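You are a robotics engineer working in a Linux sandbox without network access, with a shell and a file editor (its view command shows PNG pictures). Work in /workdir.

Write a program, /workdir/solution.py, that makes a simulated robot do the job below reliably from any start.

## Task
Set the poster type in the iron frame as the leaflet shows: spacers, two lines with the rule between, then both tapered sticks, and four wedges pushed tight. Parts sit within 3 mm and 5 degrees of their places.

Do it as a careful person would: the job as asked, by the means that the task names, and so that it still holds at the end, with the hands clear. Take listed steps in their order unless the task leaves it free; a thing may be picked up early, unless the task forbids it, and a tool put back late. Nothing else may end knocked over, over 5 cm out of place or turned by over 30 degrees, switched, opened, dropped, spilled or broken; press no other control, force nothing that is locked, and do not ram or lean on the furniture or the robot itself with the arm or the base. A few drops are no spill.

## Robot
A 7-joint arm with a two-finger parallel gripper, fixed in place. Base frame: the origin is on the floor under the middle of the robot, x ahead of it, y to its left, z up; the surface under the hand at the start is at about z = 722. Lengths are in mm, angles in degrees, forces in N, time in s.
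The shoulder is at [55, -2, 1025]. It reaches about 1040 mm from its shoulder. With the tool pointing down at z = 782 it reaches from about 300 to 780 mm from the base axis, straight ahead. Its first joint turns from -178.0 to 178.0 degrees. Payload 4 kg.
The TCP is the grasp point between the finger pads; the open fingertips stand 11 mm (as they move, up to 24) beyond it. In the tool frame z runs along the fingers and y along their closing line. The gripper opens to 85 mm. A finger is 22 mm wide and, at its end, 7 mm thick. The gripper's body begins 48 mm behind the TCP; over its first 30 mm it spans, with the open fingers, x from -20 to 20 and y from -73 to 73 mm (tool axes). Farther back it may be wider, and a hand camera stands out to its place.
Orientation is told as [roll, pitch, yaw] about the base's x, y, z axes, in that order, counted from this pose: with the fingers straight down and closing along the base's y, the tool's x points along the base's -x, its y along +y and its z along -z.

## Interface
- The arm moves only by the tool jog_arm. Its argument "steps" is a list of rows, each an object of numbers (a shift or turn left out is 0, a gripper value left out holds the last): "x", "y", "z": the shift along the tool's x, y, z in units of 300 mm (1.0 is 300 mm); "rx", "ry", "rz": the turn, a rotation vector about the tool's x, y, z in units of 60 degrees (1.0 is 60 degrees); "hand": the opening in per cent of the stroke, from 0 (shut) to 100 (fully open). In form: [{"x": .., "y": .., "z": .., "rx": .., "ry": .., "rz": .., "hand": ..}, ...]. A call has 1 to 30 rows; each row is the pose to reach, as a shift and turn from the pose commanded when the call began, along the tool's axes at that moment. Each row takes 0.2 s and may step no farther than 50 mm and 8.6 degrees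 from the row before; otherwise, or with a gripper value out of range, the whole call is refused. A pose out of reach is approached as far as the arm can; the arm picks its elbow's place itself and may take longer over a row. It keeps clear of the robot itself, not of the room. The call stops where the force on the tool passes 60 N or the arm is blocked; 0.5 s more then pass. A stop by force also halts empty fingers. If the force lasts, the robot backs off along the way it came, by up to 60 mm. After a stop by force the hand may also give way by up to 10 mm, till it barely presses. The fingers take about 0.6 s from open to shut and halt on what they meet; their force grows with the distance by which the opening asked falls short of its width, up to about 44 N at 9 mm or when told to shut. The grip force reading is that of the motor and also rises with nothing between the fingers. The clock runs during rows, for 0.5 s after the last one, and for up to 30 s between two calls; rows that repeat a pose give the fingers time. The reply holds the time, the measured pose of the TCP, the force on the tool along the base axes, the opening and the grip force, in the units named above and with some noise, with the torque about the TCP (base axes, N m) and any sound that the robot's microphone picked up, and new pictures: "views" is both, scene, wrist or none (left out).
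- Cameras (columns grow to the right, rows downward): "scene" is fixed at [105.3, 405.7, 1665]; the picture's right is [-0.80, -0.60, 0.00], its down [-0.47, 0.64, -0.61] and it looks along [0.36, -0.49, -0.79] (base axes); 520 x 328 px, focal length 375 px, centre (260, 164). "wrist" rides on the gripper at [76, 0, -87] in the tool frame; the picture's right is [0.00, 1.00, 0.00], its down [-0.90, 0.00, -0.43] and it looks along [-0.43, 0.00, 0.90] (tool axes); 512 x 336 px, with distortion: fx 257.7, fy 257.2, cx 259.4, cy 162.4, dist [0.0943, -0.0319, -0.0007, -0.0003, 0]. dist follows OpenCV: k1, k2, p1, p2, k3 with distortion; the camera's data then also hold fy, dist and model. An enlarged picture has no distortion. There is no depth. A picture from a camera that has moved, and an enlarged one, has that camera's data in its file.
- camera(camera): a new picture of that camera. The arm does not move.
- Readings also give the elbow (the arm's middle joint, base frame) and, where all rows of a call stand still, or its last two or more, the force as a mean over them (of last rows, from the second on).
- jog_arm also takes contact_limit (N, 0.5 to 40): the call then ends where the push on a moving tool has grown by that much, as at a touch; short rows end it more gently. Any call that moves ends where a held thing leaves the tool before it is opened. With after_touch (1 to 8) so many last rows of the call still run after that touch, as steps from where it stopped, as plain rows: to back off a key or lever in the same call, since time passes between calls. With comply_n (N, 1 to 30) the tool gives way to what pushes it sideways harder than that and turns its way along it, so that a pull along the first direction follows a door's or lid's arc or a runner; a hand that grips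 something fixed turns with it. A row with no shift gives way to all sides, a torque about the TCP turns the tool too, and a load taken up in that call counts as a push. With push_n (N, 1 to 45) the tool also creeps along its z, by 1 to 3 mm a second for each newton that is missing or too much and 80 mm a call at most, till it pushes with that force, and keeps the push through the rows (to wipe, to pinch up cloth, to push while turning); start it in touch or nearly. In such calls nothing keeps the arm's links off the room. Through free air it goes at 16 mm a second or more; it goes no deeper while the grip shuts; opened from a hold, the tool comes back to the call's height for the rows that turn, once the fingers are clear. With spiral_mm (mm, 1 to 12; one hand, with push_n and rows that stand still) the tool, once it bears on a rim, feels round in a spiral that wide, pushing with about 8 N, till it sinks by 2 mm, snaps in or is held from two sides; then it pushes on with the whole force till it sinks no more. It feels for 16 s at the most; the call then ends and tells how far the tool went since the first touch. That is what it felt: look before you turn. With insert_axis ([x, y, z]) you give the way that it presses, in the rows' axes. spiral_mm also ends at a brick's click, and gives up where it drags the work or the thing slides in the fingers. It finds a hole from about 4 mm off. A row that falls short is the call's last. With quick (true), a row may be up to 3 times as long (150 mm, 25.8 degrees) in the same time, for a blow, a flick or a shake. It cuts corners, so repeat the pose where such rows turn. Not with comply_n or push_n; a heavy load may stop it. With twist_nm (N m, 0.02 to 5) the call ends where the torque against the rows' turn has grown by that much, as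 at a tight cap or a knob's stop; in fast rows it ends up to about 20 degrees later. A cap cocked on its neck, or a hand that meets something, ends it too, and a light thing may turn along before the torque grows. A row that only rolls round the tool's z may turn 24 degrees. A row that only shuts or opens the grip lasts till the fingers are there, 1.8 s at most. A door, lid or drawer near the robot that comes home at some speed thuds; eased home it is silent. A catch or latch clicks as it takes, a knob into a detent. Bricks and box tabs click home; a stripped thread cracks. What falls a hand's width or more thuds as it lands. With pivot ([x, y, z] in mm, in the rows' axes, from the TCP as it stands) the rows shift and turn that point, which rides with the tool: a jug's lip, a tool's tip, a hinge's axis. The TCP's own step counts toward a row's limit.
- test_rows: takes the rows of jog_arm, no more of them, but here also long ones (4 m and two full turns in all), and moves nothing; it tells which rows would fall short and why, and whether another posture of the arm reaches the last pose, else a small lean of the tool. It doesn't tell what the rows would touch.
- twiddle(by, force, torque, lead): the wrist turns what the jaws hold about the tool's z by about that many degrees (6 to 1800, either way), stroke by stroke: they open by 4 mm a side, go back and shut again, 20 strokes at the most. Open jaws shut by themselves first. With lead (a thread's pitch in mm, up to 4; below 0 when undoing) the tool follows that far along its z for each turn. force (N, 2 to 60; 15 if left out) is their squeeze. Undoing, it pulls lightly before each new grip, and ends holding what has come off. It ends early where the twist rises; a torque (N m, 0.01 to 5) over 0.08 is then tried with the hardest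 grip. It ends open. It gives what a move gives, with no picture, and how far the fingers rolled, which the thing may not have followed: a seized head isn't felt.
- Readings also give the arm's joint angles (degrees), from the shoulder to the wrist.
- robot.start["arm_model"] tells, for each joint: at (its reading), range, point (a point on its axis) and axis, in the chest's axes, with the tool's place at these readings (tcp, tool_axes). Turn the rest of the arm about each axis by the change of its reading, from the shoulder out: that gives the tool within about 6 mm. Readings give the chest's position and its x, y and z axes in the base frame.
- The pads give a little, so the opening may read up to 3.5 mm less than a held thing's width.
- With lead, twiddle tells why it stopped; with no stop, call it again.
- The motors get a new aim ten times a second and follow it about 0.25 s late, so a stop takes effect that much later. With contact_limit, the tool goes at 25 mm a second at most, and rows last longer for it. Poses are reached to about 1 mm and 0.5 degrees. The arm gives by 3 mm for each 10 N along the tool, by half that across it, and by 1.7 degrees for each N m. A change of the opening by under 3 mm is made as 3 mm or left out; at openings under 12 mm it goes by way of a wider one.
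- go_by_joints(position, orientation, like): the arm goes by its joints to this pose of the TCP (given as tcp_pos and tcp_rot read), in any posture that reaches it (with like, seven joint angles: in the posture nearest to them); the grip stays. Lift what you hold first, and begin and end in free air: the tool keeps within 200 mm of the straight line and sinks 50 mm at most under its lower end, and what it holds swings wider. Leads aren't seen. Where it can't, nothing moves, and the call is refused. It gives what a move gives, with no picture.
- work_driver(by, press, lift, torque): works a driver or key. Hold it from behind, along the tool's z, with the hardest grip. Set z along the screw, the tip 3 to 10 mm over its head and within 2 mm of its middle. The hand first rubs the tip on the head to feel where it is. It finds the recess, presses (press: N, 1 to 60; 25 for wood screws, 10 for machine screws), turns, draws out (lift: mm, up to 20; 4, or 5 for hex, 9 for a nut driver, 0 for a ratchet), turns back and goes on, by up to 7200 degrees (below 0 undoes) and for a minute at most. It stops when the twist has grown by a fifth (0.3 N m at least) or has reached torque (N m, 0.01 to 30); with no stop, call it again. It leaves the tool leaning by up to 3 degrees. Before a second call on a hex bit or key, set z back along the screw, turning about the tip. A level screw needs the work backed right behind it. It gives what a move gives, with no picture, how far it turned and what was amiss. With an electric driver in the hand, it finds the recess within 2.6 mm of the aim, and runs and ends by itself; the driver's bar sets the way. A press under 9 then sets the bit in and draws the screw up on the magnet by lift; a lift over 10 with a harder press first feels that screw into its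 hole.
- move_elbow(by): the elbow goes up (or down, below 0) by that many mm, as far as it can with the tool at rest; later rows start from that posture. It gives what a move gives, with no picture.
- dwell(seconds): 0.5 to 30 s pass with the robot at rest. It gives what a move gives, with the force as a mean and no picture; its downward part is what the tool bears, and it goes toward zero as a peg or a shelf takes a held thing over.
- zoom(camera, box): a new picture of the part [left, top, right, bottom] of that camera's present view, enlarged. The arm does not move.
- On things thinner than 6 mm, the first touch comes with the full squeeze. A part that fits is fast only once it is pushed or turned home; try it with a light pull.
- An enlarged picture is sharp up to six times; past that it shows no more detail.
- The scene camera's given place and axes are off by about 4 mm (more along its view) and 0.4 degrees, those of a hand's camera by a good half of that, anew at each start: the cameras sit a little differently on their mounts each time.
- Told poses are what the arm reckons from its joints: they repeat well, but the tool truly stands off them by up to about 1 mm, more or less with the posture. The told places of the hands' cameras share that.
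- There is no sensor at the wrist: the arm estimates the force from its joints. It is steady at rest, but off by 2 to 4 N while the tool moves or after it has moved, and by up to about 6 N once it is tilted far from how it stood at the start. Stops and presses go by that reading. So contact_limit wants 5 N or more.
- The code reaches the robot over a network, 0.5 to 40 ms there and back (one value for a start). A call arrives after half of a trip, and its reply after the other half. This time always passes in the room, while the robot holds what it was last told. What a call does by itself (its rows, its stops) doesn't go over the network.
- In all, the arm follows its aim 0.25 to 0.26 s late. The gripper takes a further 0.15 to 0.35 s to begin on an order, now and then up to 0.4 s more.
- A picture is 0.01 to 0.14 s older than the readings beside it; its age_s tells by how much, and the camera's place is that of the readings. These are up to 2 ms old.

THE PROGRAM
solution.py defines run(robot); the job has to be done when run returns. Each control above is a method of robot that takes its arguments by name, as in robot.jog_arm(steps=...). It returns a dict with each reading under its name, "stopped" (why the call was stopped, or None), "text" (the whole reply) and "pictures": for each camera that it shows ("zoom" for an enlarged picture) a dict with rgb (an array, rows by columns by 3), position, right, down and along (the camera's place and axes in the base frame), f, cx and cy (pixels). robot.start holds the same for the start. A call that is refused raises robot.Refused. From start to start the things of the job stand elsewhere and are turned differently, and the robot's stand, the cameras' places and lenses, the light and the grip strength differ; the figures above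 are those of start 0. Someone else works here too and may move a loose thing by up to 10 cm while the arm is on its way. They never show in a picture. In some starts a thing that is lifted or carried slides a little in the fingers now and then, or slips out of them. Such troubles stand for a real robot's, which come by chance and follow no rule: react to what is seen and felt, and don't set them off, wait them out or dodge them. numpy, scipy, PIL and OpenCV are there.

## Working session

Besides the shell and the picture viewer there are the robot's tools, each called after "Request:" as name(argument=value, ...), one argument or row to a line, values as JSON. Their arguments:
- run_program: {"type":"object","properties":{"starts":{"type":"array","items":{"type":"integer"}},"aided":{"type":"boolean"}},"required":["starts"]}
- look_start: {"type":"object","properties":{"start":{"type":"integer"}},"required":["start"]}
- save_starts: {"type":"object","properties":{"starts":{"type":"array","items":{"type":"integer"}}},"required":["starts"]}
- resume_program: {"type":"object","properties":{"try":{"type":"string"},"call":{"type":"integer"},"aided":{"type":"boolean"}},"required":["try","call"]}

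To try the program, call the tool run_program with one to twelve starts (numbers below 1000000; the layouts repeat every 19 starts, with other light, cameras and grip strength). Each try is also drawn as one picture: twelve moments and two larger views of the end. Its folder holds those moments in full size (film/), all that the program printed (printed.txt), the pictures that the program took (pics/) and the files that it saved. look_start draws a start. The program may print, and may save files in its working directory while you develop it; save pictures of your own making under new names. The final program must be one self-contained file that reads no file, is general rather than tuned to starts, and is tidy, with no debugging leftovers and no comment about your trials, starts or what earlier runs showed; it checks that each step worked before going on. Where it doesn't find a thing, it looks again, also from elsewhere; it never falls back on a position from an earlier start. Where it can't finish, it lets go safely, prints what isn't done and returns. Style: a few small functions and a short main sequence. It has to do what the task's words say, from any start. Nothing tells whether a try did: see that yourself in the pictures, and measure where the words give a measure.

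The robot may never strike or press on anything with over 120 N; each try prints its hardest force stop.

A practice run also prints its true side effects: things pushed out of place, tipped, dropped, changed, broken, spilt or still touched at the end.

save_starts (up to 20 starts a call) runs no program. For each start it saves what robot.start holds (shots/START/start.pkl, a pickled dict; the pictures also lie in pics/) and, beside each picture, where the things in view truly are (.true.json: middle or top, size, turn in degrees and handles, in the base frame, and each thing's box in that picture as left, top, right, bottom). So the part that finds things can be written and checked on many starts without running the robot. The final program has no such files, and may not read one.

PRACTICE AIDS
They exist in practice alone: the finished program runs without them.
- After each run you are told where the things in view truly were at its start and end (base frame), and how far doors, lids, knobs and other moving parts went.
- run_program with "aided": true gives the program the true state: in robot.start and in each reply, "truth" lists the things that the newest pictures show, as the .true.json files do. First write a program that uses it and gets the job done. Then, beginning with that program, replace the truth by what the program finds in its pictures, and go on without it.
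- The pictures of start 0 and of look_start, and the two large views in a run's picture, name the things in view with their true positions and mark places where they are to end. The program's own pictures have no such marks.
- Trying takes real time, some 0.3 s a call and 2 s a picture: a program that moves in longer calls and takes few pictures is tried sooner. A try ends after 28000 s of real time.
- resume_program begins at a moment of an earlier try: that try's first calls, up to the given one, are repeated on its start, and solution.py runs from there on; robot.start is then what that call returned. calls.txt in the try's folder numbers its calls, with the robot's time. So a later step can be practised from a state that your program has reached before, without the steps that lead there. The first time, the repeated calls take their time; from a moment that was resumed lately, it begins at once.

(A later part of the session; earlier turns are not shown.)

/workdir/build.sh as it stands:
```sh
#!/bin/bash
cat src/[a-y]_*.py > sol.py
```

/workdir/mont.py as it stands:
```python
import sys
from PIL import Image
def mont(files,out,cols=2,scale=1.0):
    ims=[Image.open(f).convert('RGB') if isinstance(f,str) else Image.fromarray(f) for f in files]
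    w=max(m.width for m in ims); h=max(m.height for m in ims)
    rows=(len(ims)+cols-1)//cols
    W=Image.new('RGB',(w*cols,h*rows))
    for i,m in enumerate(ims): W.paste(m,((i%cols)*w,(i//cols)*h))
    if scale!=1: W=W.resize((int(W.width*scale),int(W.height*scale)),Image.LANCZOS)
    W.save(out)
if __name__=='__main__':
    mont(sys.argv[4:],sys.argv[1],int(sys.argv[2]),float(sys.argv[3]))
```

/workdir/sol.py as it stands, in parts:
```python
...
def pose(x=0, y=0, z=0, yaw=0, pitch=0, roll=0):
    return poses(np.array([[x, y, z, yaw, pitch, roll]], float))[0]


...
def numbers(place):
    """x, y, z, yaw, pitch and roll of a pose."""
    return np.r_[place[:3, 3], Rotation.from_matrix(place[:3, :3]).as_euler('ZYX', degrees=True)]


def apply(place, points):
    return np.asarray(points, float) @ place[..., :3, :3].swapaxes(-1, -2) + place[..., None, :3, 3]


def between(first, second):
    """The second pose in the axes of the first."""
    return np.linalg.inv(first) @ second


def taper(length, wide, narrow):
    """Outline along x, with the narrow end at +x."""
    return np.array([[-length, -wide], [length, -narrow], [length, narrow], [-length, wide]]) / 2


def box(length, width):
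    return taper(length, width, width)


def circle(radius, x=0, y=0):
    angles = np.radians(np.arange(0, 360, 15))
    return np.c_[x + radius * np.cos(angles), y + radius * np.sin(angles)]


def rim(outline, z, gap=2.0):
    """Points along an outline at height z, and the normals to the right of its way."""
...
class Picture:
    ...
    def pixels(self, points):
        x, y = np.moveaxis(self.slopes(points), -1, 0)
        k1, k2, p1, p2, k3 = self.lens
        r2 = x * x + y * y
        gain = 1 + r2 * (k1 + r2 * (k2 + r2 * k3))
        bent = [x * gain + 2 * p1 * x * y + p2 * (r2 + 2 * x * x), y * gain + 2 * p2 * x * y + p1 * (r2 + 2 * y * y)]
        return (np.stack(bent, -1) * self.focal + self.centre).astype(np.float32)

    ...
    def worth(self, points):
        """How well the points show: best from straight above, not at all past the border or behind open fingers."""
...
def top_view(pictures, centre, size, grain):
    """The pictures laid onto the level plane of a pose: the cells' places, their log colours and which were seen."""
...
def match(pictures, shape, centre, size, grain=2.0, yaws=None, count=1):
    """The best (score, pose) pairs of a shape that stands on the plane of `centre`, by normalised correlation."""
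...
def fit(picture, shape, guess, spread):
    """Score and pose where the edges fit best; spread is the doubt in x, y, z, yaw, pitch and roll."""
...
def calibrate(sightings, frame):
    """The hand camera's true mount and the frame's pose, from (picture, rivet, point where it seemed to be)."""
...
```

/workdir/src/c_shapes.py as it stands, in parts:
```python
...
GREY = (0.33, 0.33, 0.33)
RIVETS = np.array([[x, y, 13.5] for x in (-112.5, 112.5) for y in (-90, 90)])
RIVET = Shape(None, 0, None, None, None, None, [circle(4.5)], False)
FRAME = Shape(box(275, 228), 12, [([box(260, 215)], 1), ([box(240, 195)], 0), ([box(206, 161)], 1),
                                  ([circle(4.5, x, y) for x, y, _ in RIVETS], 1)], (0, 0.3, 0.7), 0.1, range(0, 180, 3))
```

```bash
cd /workdir && sed -i 's/for x in (-112.5, 112.5) for y in (-90, 90)/for x in (-113, 113) for y in (-91, 91)/; s/box(240, 195)/box(242, 198)/; s/box(206, 161)/box(206, 162)/' src/c_shapes.py && ./build.sh && cat > t_cal.py <<'E'
import pickle,time,sys
from sol import *
np.set_printoptions(suppress=True,precision=2,linewidth=200)
out={}
for s in (0,20,22,5,6,7,27,10,11,33,15,2):
    d=pickle.load(open(f'runs/009_start{s}/keep.pkl','rb')); t=time.time()
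    sc=Picture(d['start']['pictures']['scene'])
    f=match([sc],FRAME,pose(300,0,746),(1500,1700),5.0)
    raw=[r['pictures']['wrist'] for t_,r in d['keep'] if t_ in('high','low')]
    s2,fr=match([Picture(raw[0])],FRAME,f[0][1],(360,320),1.5,np.arange(-6,6.1,1))[0]
    m=np.eye(4)
    for spread in (9,4):
        S=[]
        for p in [Picture(r,m) for r in raw]:
            for i,q in enumerate(apply(fr,RIVETS)):
                if p.worth(q[None])[0]>0.1:
                    e,pl=fit(p,RIVET,pose(*q),(spread,spread))
                    if e>0.5: S.append((p,i,pl[:3,3]))
        m,fr,rms=calibrate(S,fr)
    fr=fr@pose(yaw=180)
    out[s]=(m,fr)
    print(s,numbers(fr)[[0,1,3]].round(1),numbers(m).round(2),len(S),round(rms,2),round(time.time()-t,1))
pickle.dump(out,open('cal.pkl','wb'))
E
python t_cal.py
cat > t_glyph.py <<'E'
import pickle,glob
from sol import *
from mont import mont
C=pickle.load(open('cal.pkl','rb'))
names=['letter y block','letter a block','letter l block','letter c block','letter k block','letter n block','letter i block','ampersand block','narrow wedge','wide wedge']
D={}
for s in C:
    if s==2: continue
    d=pickle.load(open(f'runs/009_start{s}/keep.pkl','rb'))
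    for t,r in d['keep']:
        if t in names and r['tcp_pos'][2]<830:
            q=[q for q in r['truth'] if q['name']==t and np.hypot(q['centre'][0]-r['tcp_pos'][0],q['centre'][1]-r['tcp_pos'][1])<20]
            if not q: continue
            q=q[0]; p=Picture(r['pictures']['wrist'],C[s][0])
            pts,col,seen=top_view([p],pose(*q['centre'][:2],741 if 'wedge' in t else 745,q['yaw']),(64,64),0.2)
            D.setdefault(t,[]).append(np.exp(col)-20)
M={}
for n in names:
    L=D[n]; g=[(x.mean(2)/np.percentile(x.mean(2),90)).astype('f4') for x in L]; ref=np.mean(g,0)
    for it in range(2):
        W=[];A=[]
        for x,c in zip(g,L):
            w=np.eye(2,3,dtype='f4'); cc,w=cv2.findTransformECC(ref,x,w,cv2.MOTION_EUCLIDEAN,(3,60,1e-6),None,5)
            W.append(w); A.append(cv2.warpAffine(c,w,x.shape[::-1],flags=cv2.INTER_LINEAR|cv2.WARP_INVERSE_MAP))
        ref=np.median([a.mean(2)/np.percentile(a.mean(2),90) for a in A],0).astype('f4')
    sh=np.array([w@[160,160,1]-160 for w in W])*0.2
    print(n,len(L),sh.mean(0).round(2),sh.std(0).round(2))
    M[n]=np.median(A,0)
pickle.dump(M,open('glyph_mean.pkl','wb'))
mont([np.clip(M[n][::-1],0,255).astype('u1') for n in names],'v/a.png',5,1)
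E
python t_glyph.py
```

```text
0 [ 511.5 -152.6  -89.9] [-2.91  0.44 -0.89 -0.3   0.19  0.02] 20 0.33 1.9
20 [ 510.3 -152.3  -90. ] [1.23 0.2  1.34 0.35 0.02 0.2 ] 22 0.38 1.9
22 [399.8 395.9 -44.9] [-0.85 -0.18 -0.38 -0.2  -0.13  0.11] 20 0.21 2.0
5 [511.8  -1.4 -90.1] [ 2.96  0.65  1.16  0.06  0.14 -0.03] 20 0.19 1.9
6 [435.1 361.2 -45. ] [-2.26  0.66  0.76  0.14  0.1  -0.08] 22 0.18 2.0
7 [511.1 -53.  -90.1] [ 2.72 -0.59  4.14 -0.01  0.02  0.11] 20 0.28 2.0
27 [398.4 394.2 -45. ] [ 0.07  0.06  0.58 -0.24  0.4   0.03] 20 0.26 2.0
10 [506.8 289.9 -45.1] [ 0.16  1.35  7.38  0.02  0.18 -0.04] 19 0.18 2.0
11 [ 511.6 -102.1  -90. ] [ 1.4  -0.71 -2.56  0.03  0.06 -0.01] 21 0.2 2.1
33 [505.8 360.1 -44.9] [-1.26 -1.44 -1.18 -0.15 -0.1   0.16] 22 0.19 2.2
15 [511.8  -4.1 -90.1] [ 1.42  1.5   0.2   0.46 -0.07  0.22] 22 0.21 2.2
2 [504.5 360.  -44.9] [ 2.28 -0.59 -5.79  0.27  0.11 -0.28] 15 0.15 1.9
letter y block 9 [ 0.08 -0.05] [0.86 1.  ]
letter a block 11 [ 0.03 -0.  ] [0.86 0.6 ]
letter l block 10 [-0.04 -0.05] [0.94 0.86]
letter c block 9 [-0.01  0.2 ] [0.53 1.05]
letter k block 10 [0.19 0.11] [1.1  0.83]
letter n block 11 [0.19 0.15] [1.12 0.97]
letter i block 7 [-0.13  0.07] [1.09 0.49]
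ampersand block 10 [0.12 0.02] [1.23 0.75]
narrow wedge 11 [-0.13 -0.12] [1.25 0.84]Traceback (most recent call last):
  File "/workdir/t_glyph.py", line 23, in <module>
    w=np.eye(2,3,dtype='f4'); cc,w=cv2.findTransformECC(ref,x,w,cv2.MOTION_EUCLIDEAN,(3,60,1e-6),None,5)
                                   ~~~~~~~~~~~~~~~~~~~~^^^^^^^^^^^^^^^^^^^^^^^^^^^^^^^^^^^^^^^^^^^^^^^^^
cv2.error: OpenCV(4.12.0) /io/opencv/modules/video/src/ecc.cpp:589: error: (-7:Iterations do not converge) The algorithm stopped before its convergence. The correlation is going to be minimized. Images may be uncorrelated or non-overlapped in function 'findTransformECC'
```

View /workdir/v/a.png

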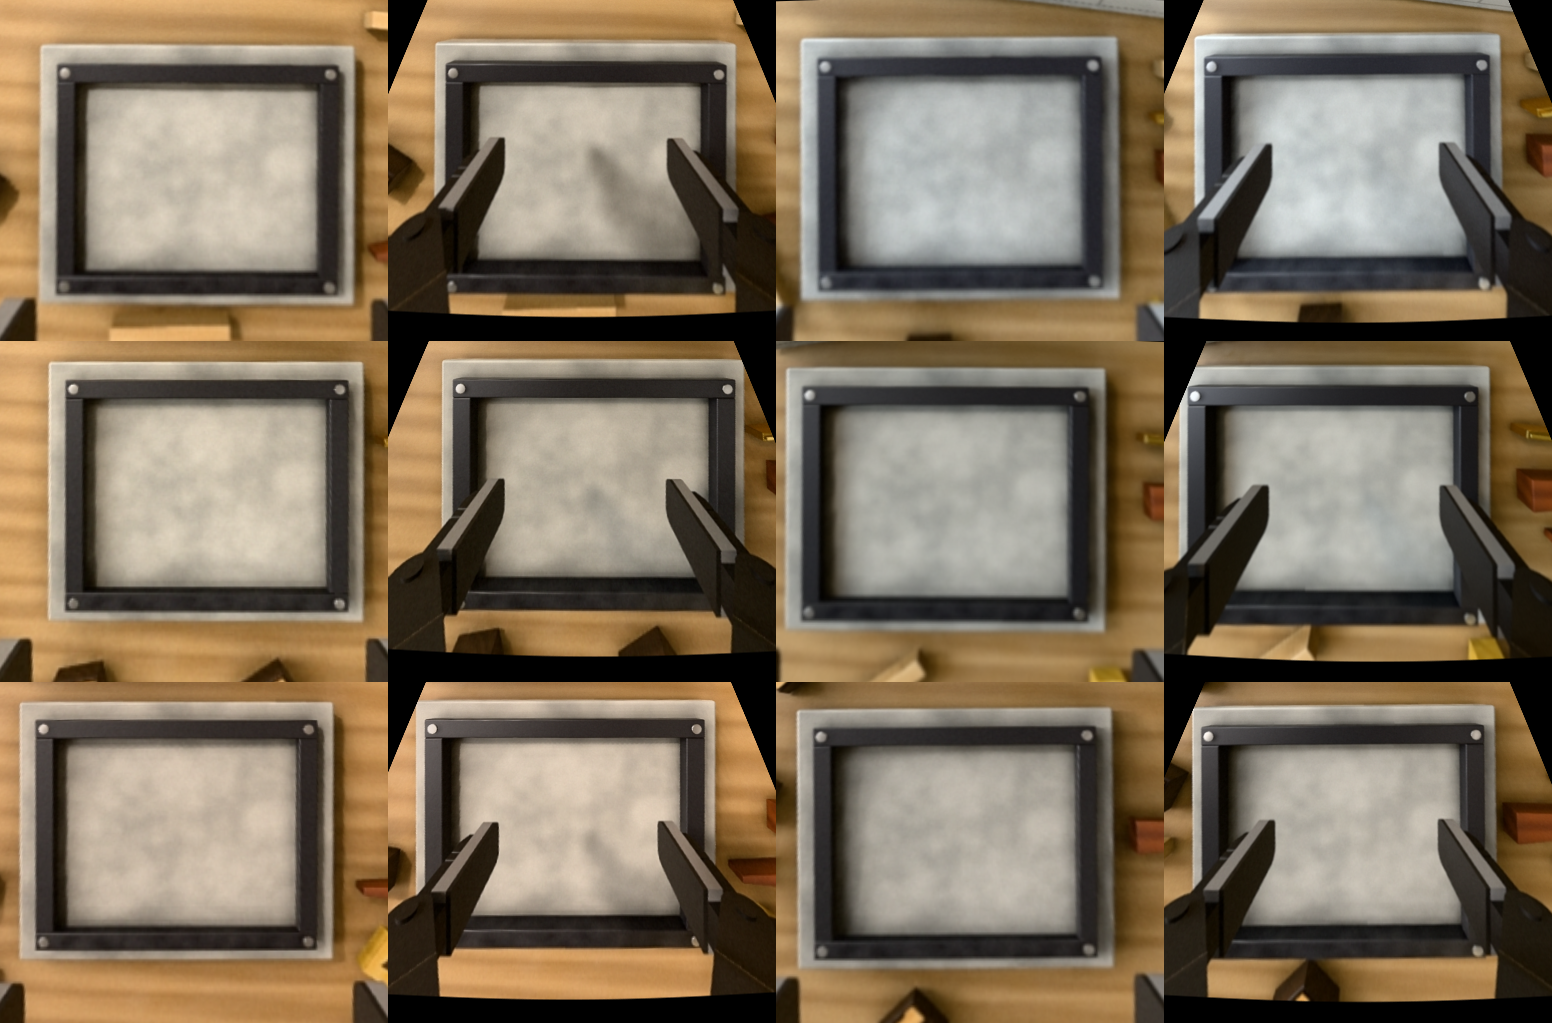

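```bash
cd /workdir && python - <<'E'
s=open('t_glyph.py').read()
s=s.replace("            w=np.eye(2,3,dtype='f4'); cc,w=cv2.findTransformECC(ref,x,w,cv2.MOTION_EUCLIDEAN,(3,60,1e-6),None,5)\n","            try: cc,w=cv2.findTransformECC(ref,x,np.eye(2,3,dtype='f4'),cv2.MOTION_EUCLIDEAN,(3,60,1e-6),None,5)\n            except cv2.error: continue\n")
open('t_glyph.py','w').write(s)
E
python t_glyph.py | tail -2
```

```text
narrow wedge 11 [-0.13 -0.12] [1.25 0.84]
wide wedge 22 [0.06 0.03] [0.84 0.91]
```

View /workdir/v/a.png

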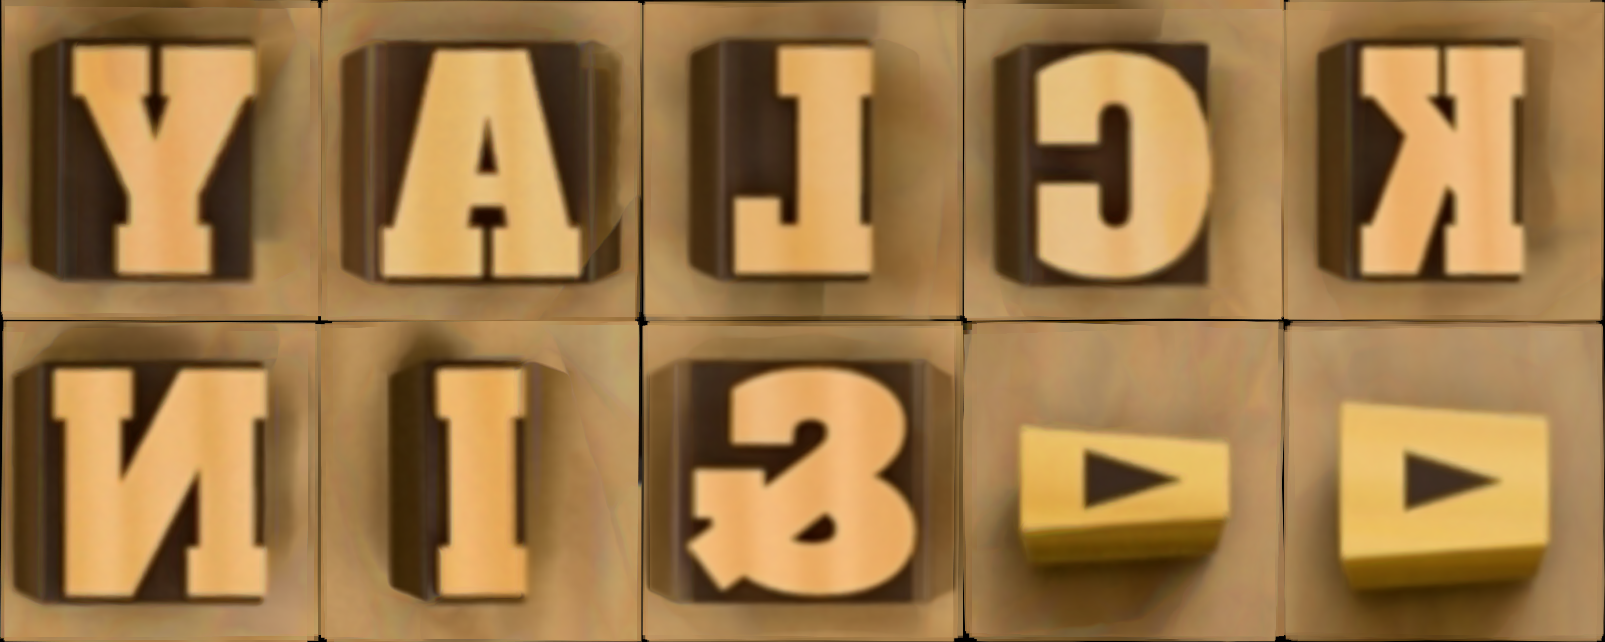

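```bash
cd /workdir && python - <<'E'
s=open('t_glyph.py').read()
s=s.replace("    M[n]=np.median(A,0)\n","    M[n]=np.median(A,0); G[n]=np.sort([a.mean(2)/np.percentile(a.mean(2),90) for a in A],0)\n").replace("M={}\n","M={};G={}\n")
s+='''
ims=[];txt=''
for n,key in zip(names[:8],'YALCKNI&'):
    med=G[n][len(G[n])//2]; lo=G[n][0]
    m=((med>0.62)&(lo>0.42)).astype('u1'); m=cv2.morphologyEx(m,cv2.MORPH_OPEN,np.ones((5,5)))
    k,lab,st,_=cv2.connectedComponentsWithStats(m); 
    cand=[i for i in range(1,k) if st[i,0]>5 and st[i,1]>5 and st[i,0]+st[i,2]<315]
    i=max(cand,key=lambda i:st[i,4]); m=(lab==i).astype('u1')
    cs,h=cv2.findContours(m,cv2.RETR_CCOMP,cv2.CHAIN_APPROX_NONE)
    x,y,w,hh=st[i,:4]; c0=np.array([x+(w-1)/2,y+(hh-1)/2]); print(key,(c0-160)*.2,w*.2,hh*.2)
    im=np.clip(M[n],0,255).astype('u1').copy(); P=[]
    for c in cs:
        a=cv2.approxPolyDP(c,2.4,True)[:,0]; cv2.polylines(im,[a],True,(0,255,255),1)
        P.append(np.round((a-c0)*0.2*2)/2)
    ims.append(im[::-1].copy())
    txt+=key+': '+' / '.join(' '.join('%g,%g'%tuple(q+0.) for q in p) for p in P)+'\\n'
    print([round(cv2.contourArea(p.astype('f4'),True)) for p in P])
print(txt)
mont(ims,'v/a.png',4,1.2)
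'''
open('t_glyph.py','w').write(s)
E
python t_glyph.py | tail -27
```

```text
narrow wedge 11 [-0.13 -0.12] [1.25 0.84]
wide wedge 22 [0.06 0.03] [0.84 0.91]
Y [0.8 0. ] 36.2 45.400000000000006
[-994]
A [ 0.  -0.6] 39.800000000000004 45.400000000000006
[-1273, 23]
L [0.2 0. ] 27.400000000000002 45.400000000000006
[-792]
C [ 0.2 -0.9] 34.6 45.2
[-1080]
K [-0.4  0. ] 32.6 45.400000000000006
[-1146]
N [ 0.  -0.3] 42.6 45.6
[-1473]
I [-0.4 -0.1] 16.6 45.6
[-613]
& [ 0.  -0.1] 45.0 45.2
[-1440, 32]
Y: -9,-22.5 -9.5,-21.5 -9,-13.5 -7,-12 -7,-7 -16,12.5 -18,14 -18,22 -4,22.5 -3,22 -3,14 -5,12.5 -2,5 -1,6 1,11.5 -0.5,14 0,22.5 18,22 18,13.5 15.5,11.5 6.5,-7.5 6.5,-12.5 9,-13.5 8.5,-22.5
A: -19.5,-22.5 -20,-13.5 -18,-12.5 -9,22 -8.5,22.5 8.5,22.5 10,20 17.5,-12 19.5,-13 20,-14 19.5,-22 3,-22.5 2.5,-13.5 5,-12.5 5,-10 4,-8.5 -1.5,-8.5 -2.5,-9.5 -3,-12 0,-13.5 0,-21.5 -0.5,-22.5 / 2.5,-2 3,-0.5 2,6 1,7.5 -1,-1.5 0.5,-2
L: -13,-22.5 -13.5,-12 -13,-7.5 -5.5,-7.5 -5,-8.5 -5,-12 -4,-13 -1,-12.5 -1,12 -1.5,13 -5,13.5 -5,22 -4,22.5 13,22.5 13.5,14 11.5,12 11,-3 11.5,-12 13.5,-13.5 13.5,-22 11,-22.5
C: -12.5,-21 -17,-18.5 -17,-4.5 -16.5,-4 -5.5,-4 -4.5,-11.5 -2.5,-12.5 0,-12 1.5,-9.5 1.5,10 0,12 -3,12.5 -5,10 -5.5,4.5 -17,4.5 -17,18 -13.5,20.5 -8.5,22 -1.5,22.5 4.5,21.5 11,18 13.5,15 16.5,8 17,-4.5 15,-12.5 10.5,-18.5 5.5,-21.5 -4,-22.5
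K: -16,-22.5 -16,-14 -14,-12 -7.5,4 -8,6 -13,11.5 -16,13.5 -16,22 -1.5,22.5 -1,21.5 -1,13.5 -3,12 2,6.5 2.5,12 1,13.5 1,22 1.5,22.5 16,22.5 16,13.5 14,12.5 14,-12.5 16,-13 16,-22 2.5,-22.5 1,-22 1,-13.5 2.5,-12 2.5,-7 1,-5.5 -5,-22.5
N: -18.5,-22.5 -19,12.5 -21,13.5 -21,22 -16,22.5 -7,22.5 -6,22 -6,13.5 -8,12.5 -8,3 -7.5,1 4,22.5 21,22.5 21,13.5 18.5,12 18.5,-12 21,-13.5 21,-22 16,-22.5 6,-22.5 5.5,-22 5.5,-13.5 8,-12 8,1 7,1.5 -6,-22.5
I: -7,-22.5 -8,-22 -8,-14.5 -7.5,-13 -6,-12.5 -6,12 -8,13.5 -8,22 8,22.5 8,13.5 6,12 6,-12.5 8,-13 8,-22.5
&: -16.5,-21 -22.5,-13.5 -22.5,-12.5 -18,-9 -18.5,-7.5 -21.5,-6.5 -21.5,2 -8.5,2.5 -7.5,-0.5 -6.5,-0.5 3,6.5 5,9.5 5,11 4,12 1,12.5 -1.5,11.5 -3,7.5 -13.5,8 -14,8.5 -13.5,18.5 -5.5,22 6,22.5 11.5,21.5 17,18.5 20,14 20,9.5 19,6 15,1 20.5,-3.5 22.5,-9.5 21.5,-14 19.5,-17.5 15.5,-20.5 8,-22.5 -4,-22 -11,-19 / -1.5,-11.5 1,-12.5 5.5,-12 7,-10 6.5,-8 4.5,-6.5 -1,-10
```

View /workdir/v/a.png

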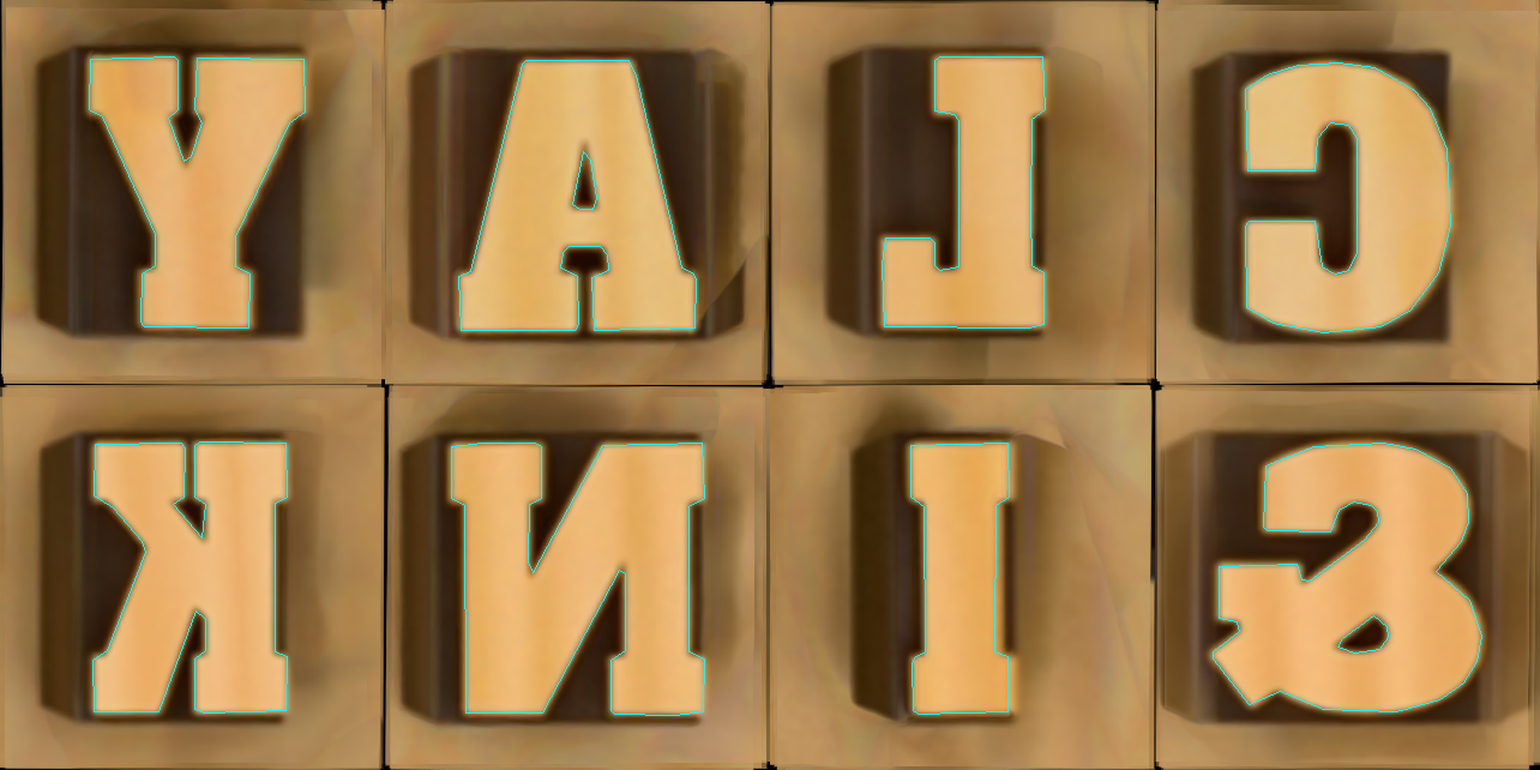

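```bash
cd /workdir && cat > t_snap.py <<'E'
import pickle,numpy as np,cv2
from scipy.ndimage import map_coordinates,gaussian_filter
from scipy.optimize import minimize
from mont import mont
M=pickle.load(open('glyph_mean.pkl','rb'))
names=['letter y block','letter a block','letter l block','letter c block','letter k block','letter n block','letter i block','ampersand block']
G={'Y':'-9.3,-23 9.3,-23 9.3,-13 6.8,-13 6.8,-7 16,12.8 18.3,12.8 18.3,23 -0.5,23 -0.5,12.8 1.3,12.8 -1.7,4.5 -5,12.8 -2.8,12.8 -2.8,23 -18.3,23 -18.3,12.8 -16.3,12.8 -7,-7 -7,-13 -9.3,-13',
'A':'-20,-23 0.2,-23 0.2,-13 -2.6,-13 -1.8,-8.8 4,-8.8 5,-13 2.2,-13 2.2,-23 20,-23 20,-13 18,-13 9.2,23 -9.2,23 -18,-13 -20,-13 / -1,-2 1,8 3.2,-2',
'L':'-13.8,-23 13.8,-23 13.8,-13 11.5,-13 11.5,12.8 13.8,12.8 13.8,23 -5.3,23 -5.3,12.8 -1.2,12.8 -1.2,-12.5 -4.7,-12.5 -4.7,-7.3 -13.8,-7.3',
'C':'-17.3,-18.5 -11.5,-21.7 -3,-23 5.5,-21.7 11,-18.5 15.3,-12.5 17.3,-4.5 17.3,4.5 15.3,12.5 11,18.5 5.5,21.7 -3,23 -11.5,21.7 -17.3,18.5 -17.3,4 -5,4 -4.7,10.5 -2,12.5 1.2,10.5 1.2,-10.5 -2,-12.5 -4.7,-10.5 -5,-4 -17.3,-4',
'K':'-16.4,-23 -4.7,-23 1.3,-4.8 2.5,-6.5 2.5,-13 0.6,-13 0.6,-23 16.4,-23 16.4,-13 14.2,-13 14.2,12.8 16.4,12.8 16.4,23 0.6,23 0.6,12.8 2.5,12.8 2.5,6 -3.5,12.8 -0.8,12.8 -0.8,23 -16.4,23 -16.4,12.8 -14.2,12.8 -7.5,5 -14.5,-13 -16.4,-13',
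'N':'-19,-23 -5.6,-23 7.8,3 7.8,-13 5.3,-13 5.3,-23 21.4,-23 21.4,-13 19,-13 19,12.8 21.4,12.8 21.4,23 4,23 -7.7,0 -7.7,12.8 -5.6,12.8 -5.6,23 -21.4,23 -21.4,12.8 -19,12.8',
'I':'-8.6,-23 8.6,-23 8.6,-13 6.4,-13 6.4,12.9 8.6,12.9 8.6,23 -8.6,23 -8.6,12.9 -6.4,12.9 -6.4,-13 -8.6,-13',
'&':'-16.2,-22 -11.5,-19.3 -4,-22.2 7,-22.8 15.5,-20.7 20.5,-16.5 22.7,-9.5 20.5,-3.3 15,1 19.5,6 20.5,12 17.5,18.5 11.5,21.7 3,23 -5.5,22.2 -14,18.8 -14,7.5 -2.5,7.5 -1,11.5 3,12.3 5.2,9.8 3,6.7 -7.5,-1.2 -7.5,2.6 -21.8,2.6 -21.8,-6.8 -17.7,-8 -23,-12.8 / -2,-11.5 4.5,-6.5 7,-9 5,-12.2'}
C0={'Y':(.8,0),'A':(0,-.6),'L':(.2,0),'C':(.2,-.9),'K':(-.4,0),'N':(0,-.3),'I':(-.2,-.1),'&':(0,-.1)}
ims=[]
for n,k in zip(names,G):
    g=M[n].mean(2); c0=np.array(C0[k]); out=[]; res=[]
    im=cv2.resize(np.clip(M[n],0,255).astype('u1'),None,fx=1.2,fy=1.2)
    for poly in G[k].split(' / '):
        P=np.array([q.split(',') for q in poly.split()],float); Q=np.roll(P,-1,0); offs=[]
        for a,b in zip(P,Q):
            L=np.linalg.norm(b-a); u=(b-a)/L; nn=np.array([u[1],-u[0]]); t=np.linspace(.25,.75,9)[:,None,None]; o=np.linspace(-1.2,1.2,49)
            X=(a+t*(b-a)+o[None,:,None]*nn+c0)/.2+160
            pr=map_coordinates(g,[X[...,1],X[...,0]],order=3).mean(0); d=-np.gradient(pr); d=np.maximum(d-0.5*d.max(),0)
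            if L>5: offs.append('%.0f:%+.1f'%(L,(d*o).sum()/d.sum()))
        print(k,' '.join(offs))
        cv2.polylines(im,[np.int32(((P+c0)/.2+160.5)*1.2*16-8)],True,(0,255,255),1,cv2.LINE_AA,4)
    ims.append(im[::-1].copy())
mont(ims,'v/a.png',4,1)
E
python t_snap.py
```

```text
Y 19:-0.4 10:-0.1 6:-0.0 22:+0.2 10:-0.2 19:-0.3 10:+0.1 9:+0.2 9:+0.1 10:-0.1 16:-0.1 10:-0.0 22:-0.1 6:+0.2 10:+0.1
A 20:-0.3 10:-0.0 6:-0.2 10:-0.1 18:-0.4 10:-0.3 37:-0.1 18:-0.3 37:-0.2 10:-0.5
A 10:-0.0 10:-0.3
L 28:-0.4 10:-0.1 26:+0.1 10:-0.2 19:-0.3 10:-0.2 25:-0.2 5:+0.1 9:-0.2 16:-0.1
C 7:+0.1 9:-0.1 9:+0.0 6:+0.0 7:+0.2 8:-0.2 9:-0.1 8:-0.3 7:+0.1 6:-0.0 9:-0.0 9:-0.0 7:+0.1 14:+0.0 12:-0.3 7:-0.3 21:-0.1 7:-0.2 12:+0.3 14:-0.0
K 12:-0.3 19:-0.3 6:+0.0 10:+0.0 16:-0.3 10:-0.2 26:-0.0 10:-0.2 16:-0.3 10:-0.2 7:-0.1 9:+0.2 10:-0.1 16:-0.4 10:-0.3 10:-0.1 19:-0.2 10:-0.2
N 13:-0.4 29:-0.1 16:+0.0 10:-0.1 16:-0.4 10:-0.2 26:-0.3 10:-0.2 17:-0.2 26:+0.1 13:-0.2 10:-0.0 16:-0.2 10:-0.0 36:+0.0
I 17:-0.3 10:+0.5 26:+0.6 10:+0.3 17:-0.3 10:+0.1 26:-0.3 10:-0.4
& 5:-0.3 8:+0.0 11:-0.0 9:-0.0 7:+0.2 7:+0.3 7:+0.2 7:+0.3 7:-0.2 6:+0.2 7:+0.5 7:+0.1 9:+0.1 9:+0.0 9:+0.2 11:+0.1 12:-0.1 13:+0.2 14:-0.1 9:-0.2 7:-0.1 11:-0.1
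& 8:-0.1 7:-0.3
```

```bash
cd /workdir && cat > src/c_shapes.py <<'E'

# ---------------------------------------------------------------- the things

class Shape:
    """What a thing looks like from above.

    patches: (outlines, shade) pairs, painted in turn; channel: the mix of log red, green and blue that they refer to;
    faint: contrast in that channel that counts as noise; marks: outlines with the brighter side on their left.
    """

    def __init__(self, outline, height, patches, channel, faint, yaws, marks=(), plain=True):
        self.outline, self.height, self.patches = outline, height, patches
        self.channel, self.faint, self.yaws = channel, faint, yaws
        rims = [rim(mark, height) + (True,) for mark in marks]
        rims += [rim(outline, z, 3.0) + (False,) for z in (height, 0) if plain]
        if rims:
            self.edges = [np.concatenate(column) for column in zip(*[(p, n, [s] * len(p)) for p, n, s in rims])]


def letter(width, face):
    glyph = [np.array([corner.split(',') for corner in loop.split()], float) for loop in face.split('/')]
    patches = [([box(width + 8, 58)], 0.6), ([box(width + 1, 51)], 0), (glyph, 1)]
    return Shape(box(width, 50), 23, patches, GREY, 0.15, range(0, 360, 10), glyph, False)


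def bar(length, wide, narrow, height, channel, faint):
    outline = taper(length, wide, narrow)
    patches = [([taper(length + 16, wide + 16, narrow + 16)], 0), ([outline], 1)]
    return Shape(outline, height, patches, channel, faint, range(0, 180 if wide == narrow else 360, 3))


def wedge(wide):
    outline, arrow = taper(42, wide, wide - 6), np.array([[-8, -6], [-8, 6], [12, 0]])
    patches = [([taper(54, wide + 12, wide + 6)], 0.6), ([outline], 1), ([arrow], -0.2)]
    return Shape(outline, 19, patches, (-0.5, 1.5, -0.5), 0.05, range(0, 360, 10), [arrow])


GREY = (0.33, 0.33, 0.33)
SHAPES = {
    'long spacer': bar(167, 15, 15, 19, GREY, 0.05),
    'short spacer': bar(108, 15, 15, 19, GREY, 0.05),
    'rule': bar(152, 8, 8, 23, (-0.5, 1.5, -1), 0.04),
    'stick': bar(161, 30, 7, 19, (0.6, -1, 0.3), 0.04),
    'narrow wedge': wedge(21),
    'wide wedge': wedge(32),
    'Y': letter(40, '-9.3,-22.7 9.3,-22.7 9.3,-13 6.8,-13 6.8,-7 16.2,12.8 18.1,12.8 18.1,22.7 -.5,22.7 -.5,12.8 '
                    '1.2,12.8 -1.7,4.9 -4.9,12.8 -2.9,12.8 -2.9,22.7 -18.2,22.7 -18.2,12.8 -16.2,12.8 -7.1,-7 '
                    '-7.1,-13 -9.3,-13'),
    'A': letter(43, '-19.6,-22.7 .2,-22.7 .2,-13 -2.6,-13 -1.8,-8.7 4,-8.7 5,-13 2.3,-13 2.3,-22.7 19.7,-22.7 19.7,-13 '
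                    '17.9,-13 9.1,22.7 -9,22.7 -17.8,-13 -19.6,-13 / -1,-2 1.1,8 3.4,-2'),
    'L': letter(31, '-13.7,-22.7 13.7,-22.7 13.7,-13 11.6,-13 11.6,12.8 13.7,12.8 13.7,22.7 -5.1,22.7 -5.1,12.8 '
                    '-1,12.8 -1,-12.6 -4.6,-12.6 -4.6,-7.5 -13.7,-7.5'),
    'C': letter(38, '-17.3,-18.5 -11.5,-21.7 -3,-22.9 5.5,-21.7 11,-18.5 15.3,-12.5 17.2,-4.5 17.2,4.5 15.3,12.5 11,18.5 '
                    '5.5,21.7 -3,22.9 -11.5,21.7 -17.3,18.5 -17.3,4.3 -5.2,4.3 -4.9,10.5 -2,12.5 1.3,10.5 1.3,-10.5 '
                    '-2,-12.5 -4.9,-10.5 -5.2,-3.8 -17.3,-3.8'),
    'K': letter(36, '-16.2,-22.7 -4.9,-22.7 1,-4.8 2.5,-6.5 2.5,-13 .6,-13 .6,-22.7 16.2,-22.7 16.2,-13 14.2,-13 '
                    '14.2,12.8 16.2,12.8 16.2,22.7 .8,22.7 .8,12.8 2.6,12.8 2.6,6 -3.4,12.8 -.9,12.8 -.9,22.7 '
                    '-16.2,22.7 -16.2,12.8 -14.1,12.8 -7.4,5 -14.3,-13 -16.2,-13'),
    'N': letter(46, '-19,-22.7 -5.6,-22.7 7.8,3 7.8,-13 5.4,-13 5.4,-22.7 21.3,-22.7 21.3,-13 18.8,-13 18.8,12.8 '
                    '21.3,12.8 21.3,22.7 3.9,22.7 -7.9,0 -7.9,12.8 -5.6,12.8 -5.6,22.7 -21.3,22.7 -21.3,12.8 -19,12.8'),
    'I': letter(21, '-8.7,-22.7 8.7,-22.7 8.7,-13 6.5,-13 6.5,13 8.7,13 8.7,22.7 -8.7,22.7 -8.7,13 -6.5,13 -6.5,-13 '
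                    '-8.7,-13'),
    '&': letter(49, '-16.2,-21.8 -11.5,-19.2 -4,-22.2 7,-22.8 15.5,-20.7 20.7,-16.6 22.9,-9.5 20.7,-3.2 15,1 19.6,6 '
                    '20.8,12 17.7,18.6 11.5,21.7 3,23 -5.5,22.3 -14.1,18.9 -14.1,7.6 -2.5,7.6 -1,11.5 3,12.3 5.2,9.8 '
                    '3,6.7 -7.6,-1 -7.6,2.5 -21.6,2.5 -21.6,-6.8 -17.7,-8 -22.9,-12.8 / -2,-11.5 4.5,-6.3 7.2,-9 5,-12.3'),
}
RIVETS = np.array([[x, y, 13.5] for x in (-113, 113) for y in (-91, 91)])
RIVET = Shape(None, 0, None, None, None, None, [circle(4.5)], False)
FRAME = Shape(box(275, 228), 12, [([box(260, 215)], 1), ([box(242, 198)], 0), ([box(206, 162)], 1),
                                  ([circle(4.5, x, y) for x, y, _ in RIVETS], 1)], (0, 0.3, 0.7), 0.1, range(0, 180, 3))
E
./build.sh
cat > common.py <<'E'
import pickle,time,sys,glob
from sol import *
from mont import mont
np.set_printoptions(suppress=True,precision=2,linewidth=200)
KIND={'brass rule':'rule','tapered stick':'stick','ampersand block':'&'}
def kind(n): return KIND.get(n) or (n.split()[1].upper() if n.startswith('letter') else n)
def tpose(q): return pose(q['centre'][0],q['centre'][1],q['foot_top_z'][0],q['yaw'])
def draw(p,shape,place,im=None,col=(0,255,255),scale=1):
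    if im is None: im=cv2.resize(np.clip(p.image,0,255).astype('u1'),None,fx=scale,fy=scale)
    for u in p.pixels(apply(place,shape.edges[0][shape.edges[0][:,2]>0])): cv2.circle(im,(int((u[0]+.5)*scale),int((u[1]+.5)*scale)),0,col,-1)
    return im
def alltruth(d):
    T=[]
    for t,r in [('',d['start'])]+d['keep']:
        for q in r.get('truth',[]):
            k=kind(q['name'])
            if k in SHAPES and not any(k==a and np.linalg.norm(b[:2,3]-q['centre'][:2])<3 for a,b in T): T.append((k,tpose(q)))
    return T
E
cat > t_match.py <<'E'
from common import *
C=pickle.load(open('cal.pkl','rb')); ims=[]
for s in map(int,sys.argv[1:]):
    d=pickle.load(open(f'runs/009_start{s}/keep.pkl','rb')); m,fr=C[s]; T=alltruth(d); t0=time.time()
    ps=[Picture(r['pictures']['wrist'],m) for t,r in d['keep'] if t in('over','high')]
    cen=fr@pose(-50,30,-24)
    im=(np.exp(top_view(ps,cen@pose(z=21),(1180,620),2.0)[1])-20).clip(0,255).astype('u1'); ims.append(im[::-1].copy())
    line=''
    for k,sh in SHAPES.items():
        f=match(ps,sh,cen,(1180,620),count=6)
        def lab(pl):
            dd=[(np.linalg.norm(b[:2,3]-pl[:2,3]),a,b) for a,b in T]; e,a,b=min(dd,key=lambda x:x[0])
            if a==k and e<9: return '*' if abs((numbers(between(b,pl))[3]+(90 if k in('I','rule') or 'spacer' in k else 180))%(180 if k in('I','rule') or 'spacer' in k else 360)-(90 if k in('I','rule') or 'spacer' in k else 180))<12 else '*R'
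            return a[:4] if e<45 else '-'
        good=[(sc,lab(pl)) for sc,pl in f if lab(pl)[0]=='*']; bad=[(sc,lab(pl)) for sc,pl in f if lab(pl)[0]!='*']
        line+=' | %s %s v %.0f%s'%(k[:4],','.join('%.0f%s'%(100*a,b[1:]) for a,b in good),100*bad[0][0],bad[0][1])
    print(s,line,round(time.time()-t0))
mont(ims,'v/m%s.png'%sys.argv[1],2)
E
python t_match.py 0 20 22 5 6 7 & python t_match.py 27 10 11 33 15; wait
```

```text
27  | long 81 v 85- | shor 77 v 83- | rule 82 v 77long | stic 85,82 v 74stic | narr 67 v 67wide | wide 72,71 v 56- | Y 62 v 57- | A 71 v 53- | L 54 v 62- | C 55 v 47- | K 57 v 48- | N 61 v 44- | I  v 54shor | & 60 v 49long 23
10  | long 78 v 85- | shor 81 v 83- | rule 83 v 71rule | stic 85,84 v 72stic | narr 77 v 79- | wide 79,78 v 62narr | Y 58 v 56- | A 51 v 58I | L 70 v 61- | C 61 v 49& | K 65 v 49I | N 68 v 40& | I 52 v 59L | & 75 v 48C 23
11  | long  v 84- | shor 79 v 81- | rule 86 v 78long | stic 82,81 v 70stic | narr 79 v 70wide | wide 76,73 v 58narr | Y 69 v 55- | A 52 v 54Y | L  v 61- | C 58 v 44& | K 58 v 47- | N 64 v 41Y | I 66 v 60shor | & 66 v 47rule 22
33  | long 83 v 84- | shor 78 v 82- | rule 82 v 74long | stic 86,84 v 72stic | narr 76 v 71wide | wide 78,75 v 63narr | Y 58 v 55- | A 66 v 55wide | L 70 v 59- | C 55 v 44& | K 59 v 44L | N 69 v 39& | I 50 v 53L | & 67 v 45A 23
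15  | long 84 v 83- | shor  v 82- | rule 84 v 77long | stic 83,82 v 72stic | narr 69 v 71wide | wide 76,75 v 65narr | Y 71 v 55- | A 68 v 56Y | L 69 v 60- | C 71 v 44& | K 60 v 49Y | N 67 v 41- | I 65 v 55L | & 66 v 50N 22
0  | long 72 v 85- | shor 82 v 83- | rule 77 v 78long | stic 86,81 v 71stic | narr 64 v 70- | wide 77,70 v 52C | Y 67 v 56L | A 71 v 54Y | L 66 v 62- | C 59 v 44wide | K 51 v 46Y | N 62 v 44Y | I  v 63L | & 45R v 47wide 23
20  | long 79 v 86- | shor  v 85- | rule 80 v 74long | stic 84,82 v 72stic | narr 66 v 70- | wide 75,73 v 59- | Y 64 v 56- | A 73 v 53wide | L 66 v 59- | C 58 v 46& | K 61 v 44A | N 57R v 41- | I 56 v 56L | & 65 v 47wide 23
22  | long 81 v 84- | shor 85 v 82- | rule 78 v 68- | stic 85,83 v 71stic | narr 74 v 76- | wide 77,75 v 65narr | Y  v 56A | A 73 v 53wide | L 64 v 61- | C 53 v 48& | K 64 v 48A | N 67 v 40I | I 58 v 61L | & 70 v 49A 23
5  | long 84 v 83- | shor  v 81- | rule 75 v 76long | stic 83,83 v 73stic | narr 82 v 75- | wide 80,79 v 67- | Y 73 v 57- | A 69 v 56Y | L 61 v 60- | C 62 v 46& | K 69 v 48- | N 60R v 42Y | I 54 v 52rule | & 71 v 45- 23
6  | long 81 v 84- | shor 81 v 82- | rule 77 v 76long | stic 86,82 v 73stic | narr 80 v 79- | wide 86,75 v 70narr | Y 68 v 57A | A 73 v 53- | L 63 v 62- | C 63 v 45& | K 57 v 48- | N 60R v 42Y | I  v 67L | & 68 v 44- 22
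7  | long 81 v 86- | shor  v 84- | rule 86 v 79rule | stic 82,81 v 71stic | narr 65 v 68wide | wide 76,72 v 56C | Y 61 v 55- | A 64 v 52- | L  v 62L | C 64 v 39N | K 51 v 45- | N 63 v 37& | I  v 55L | & 57 v 48K 22
```

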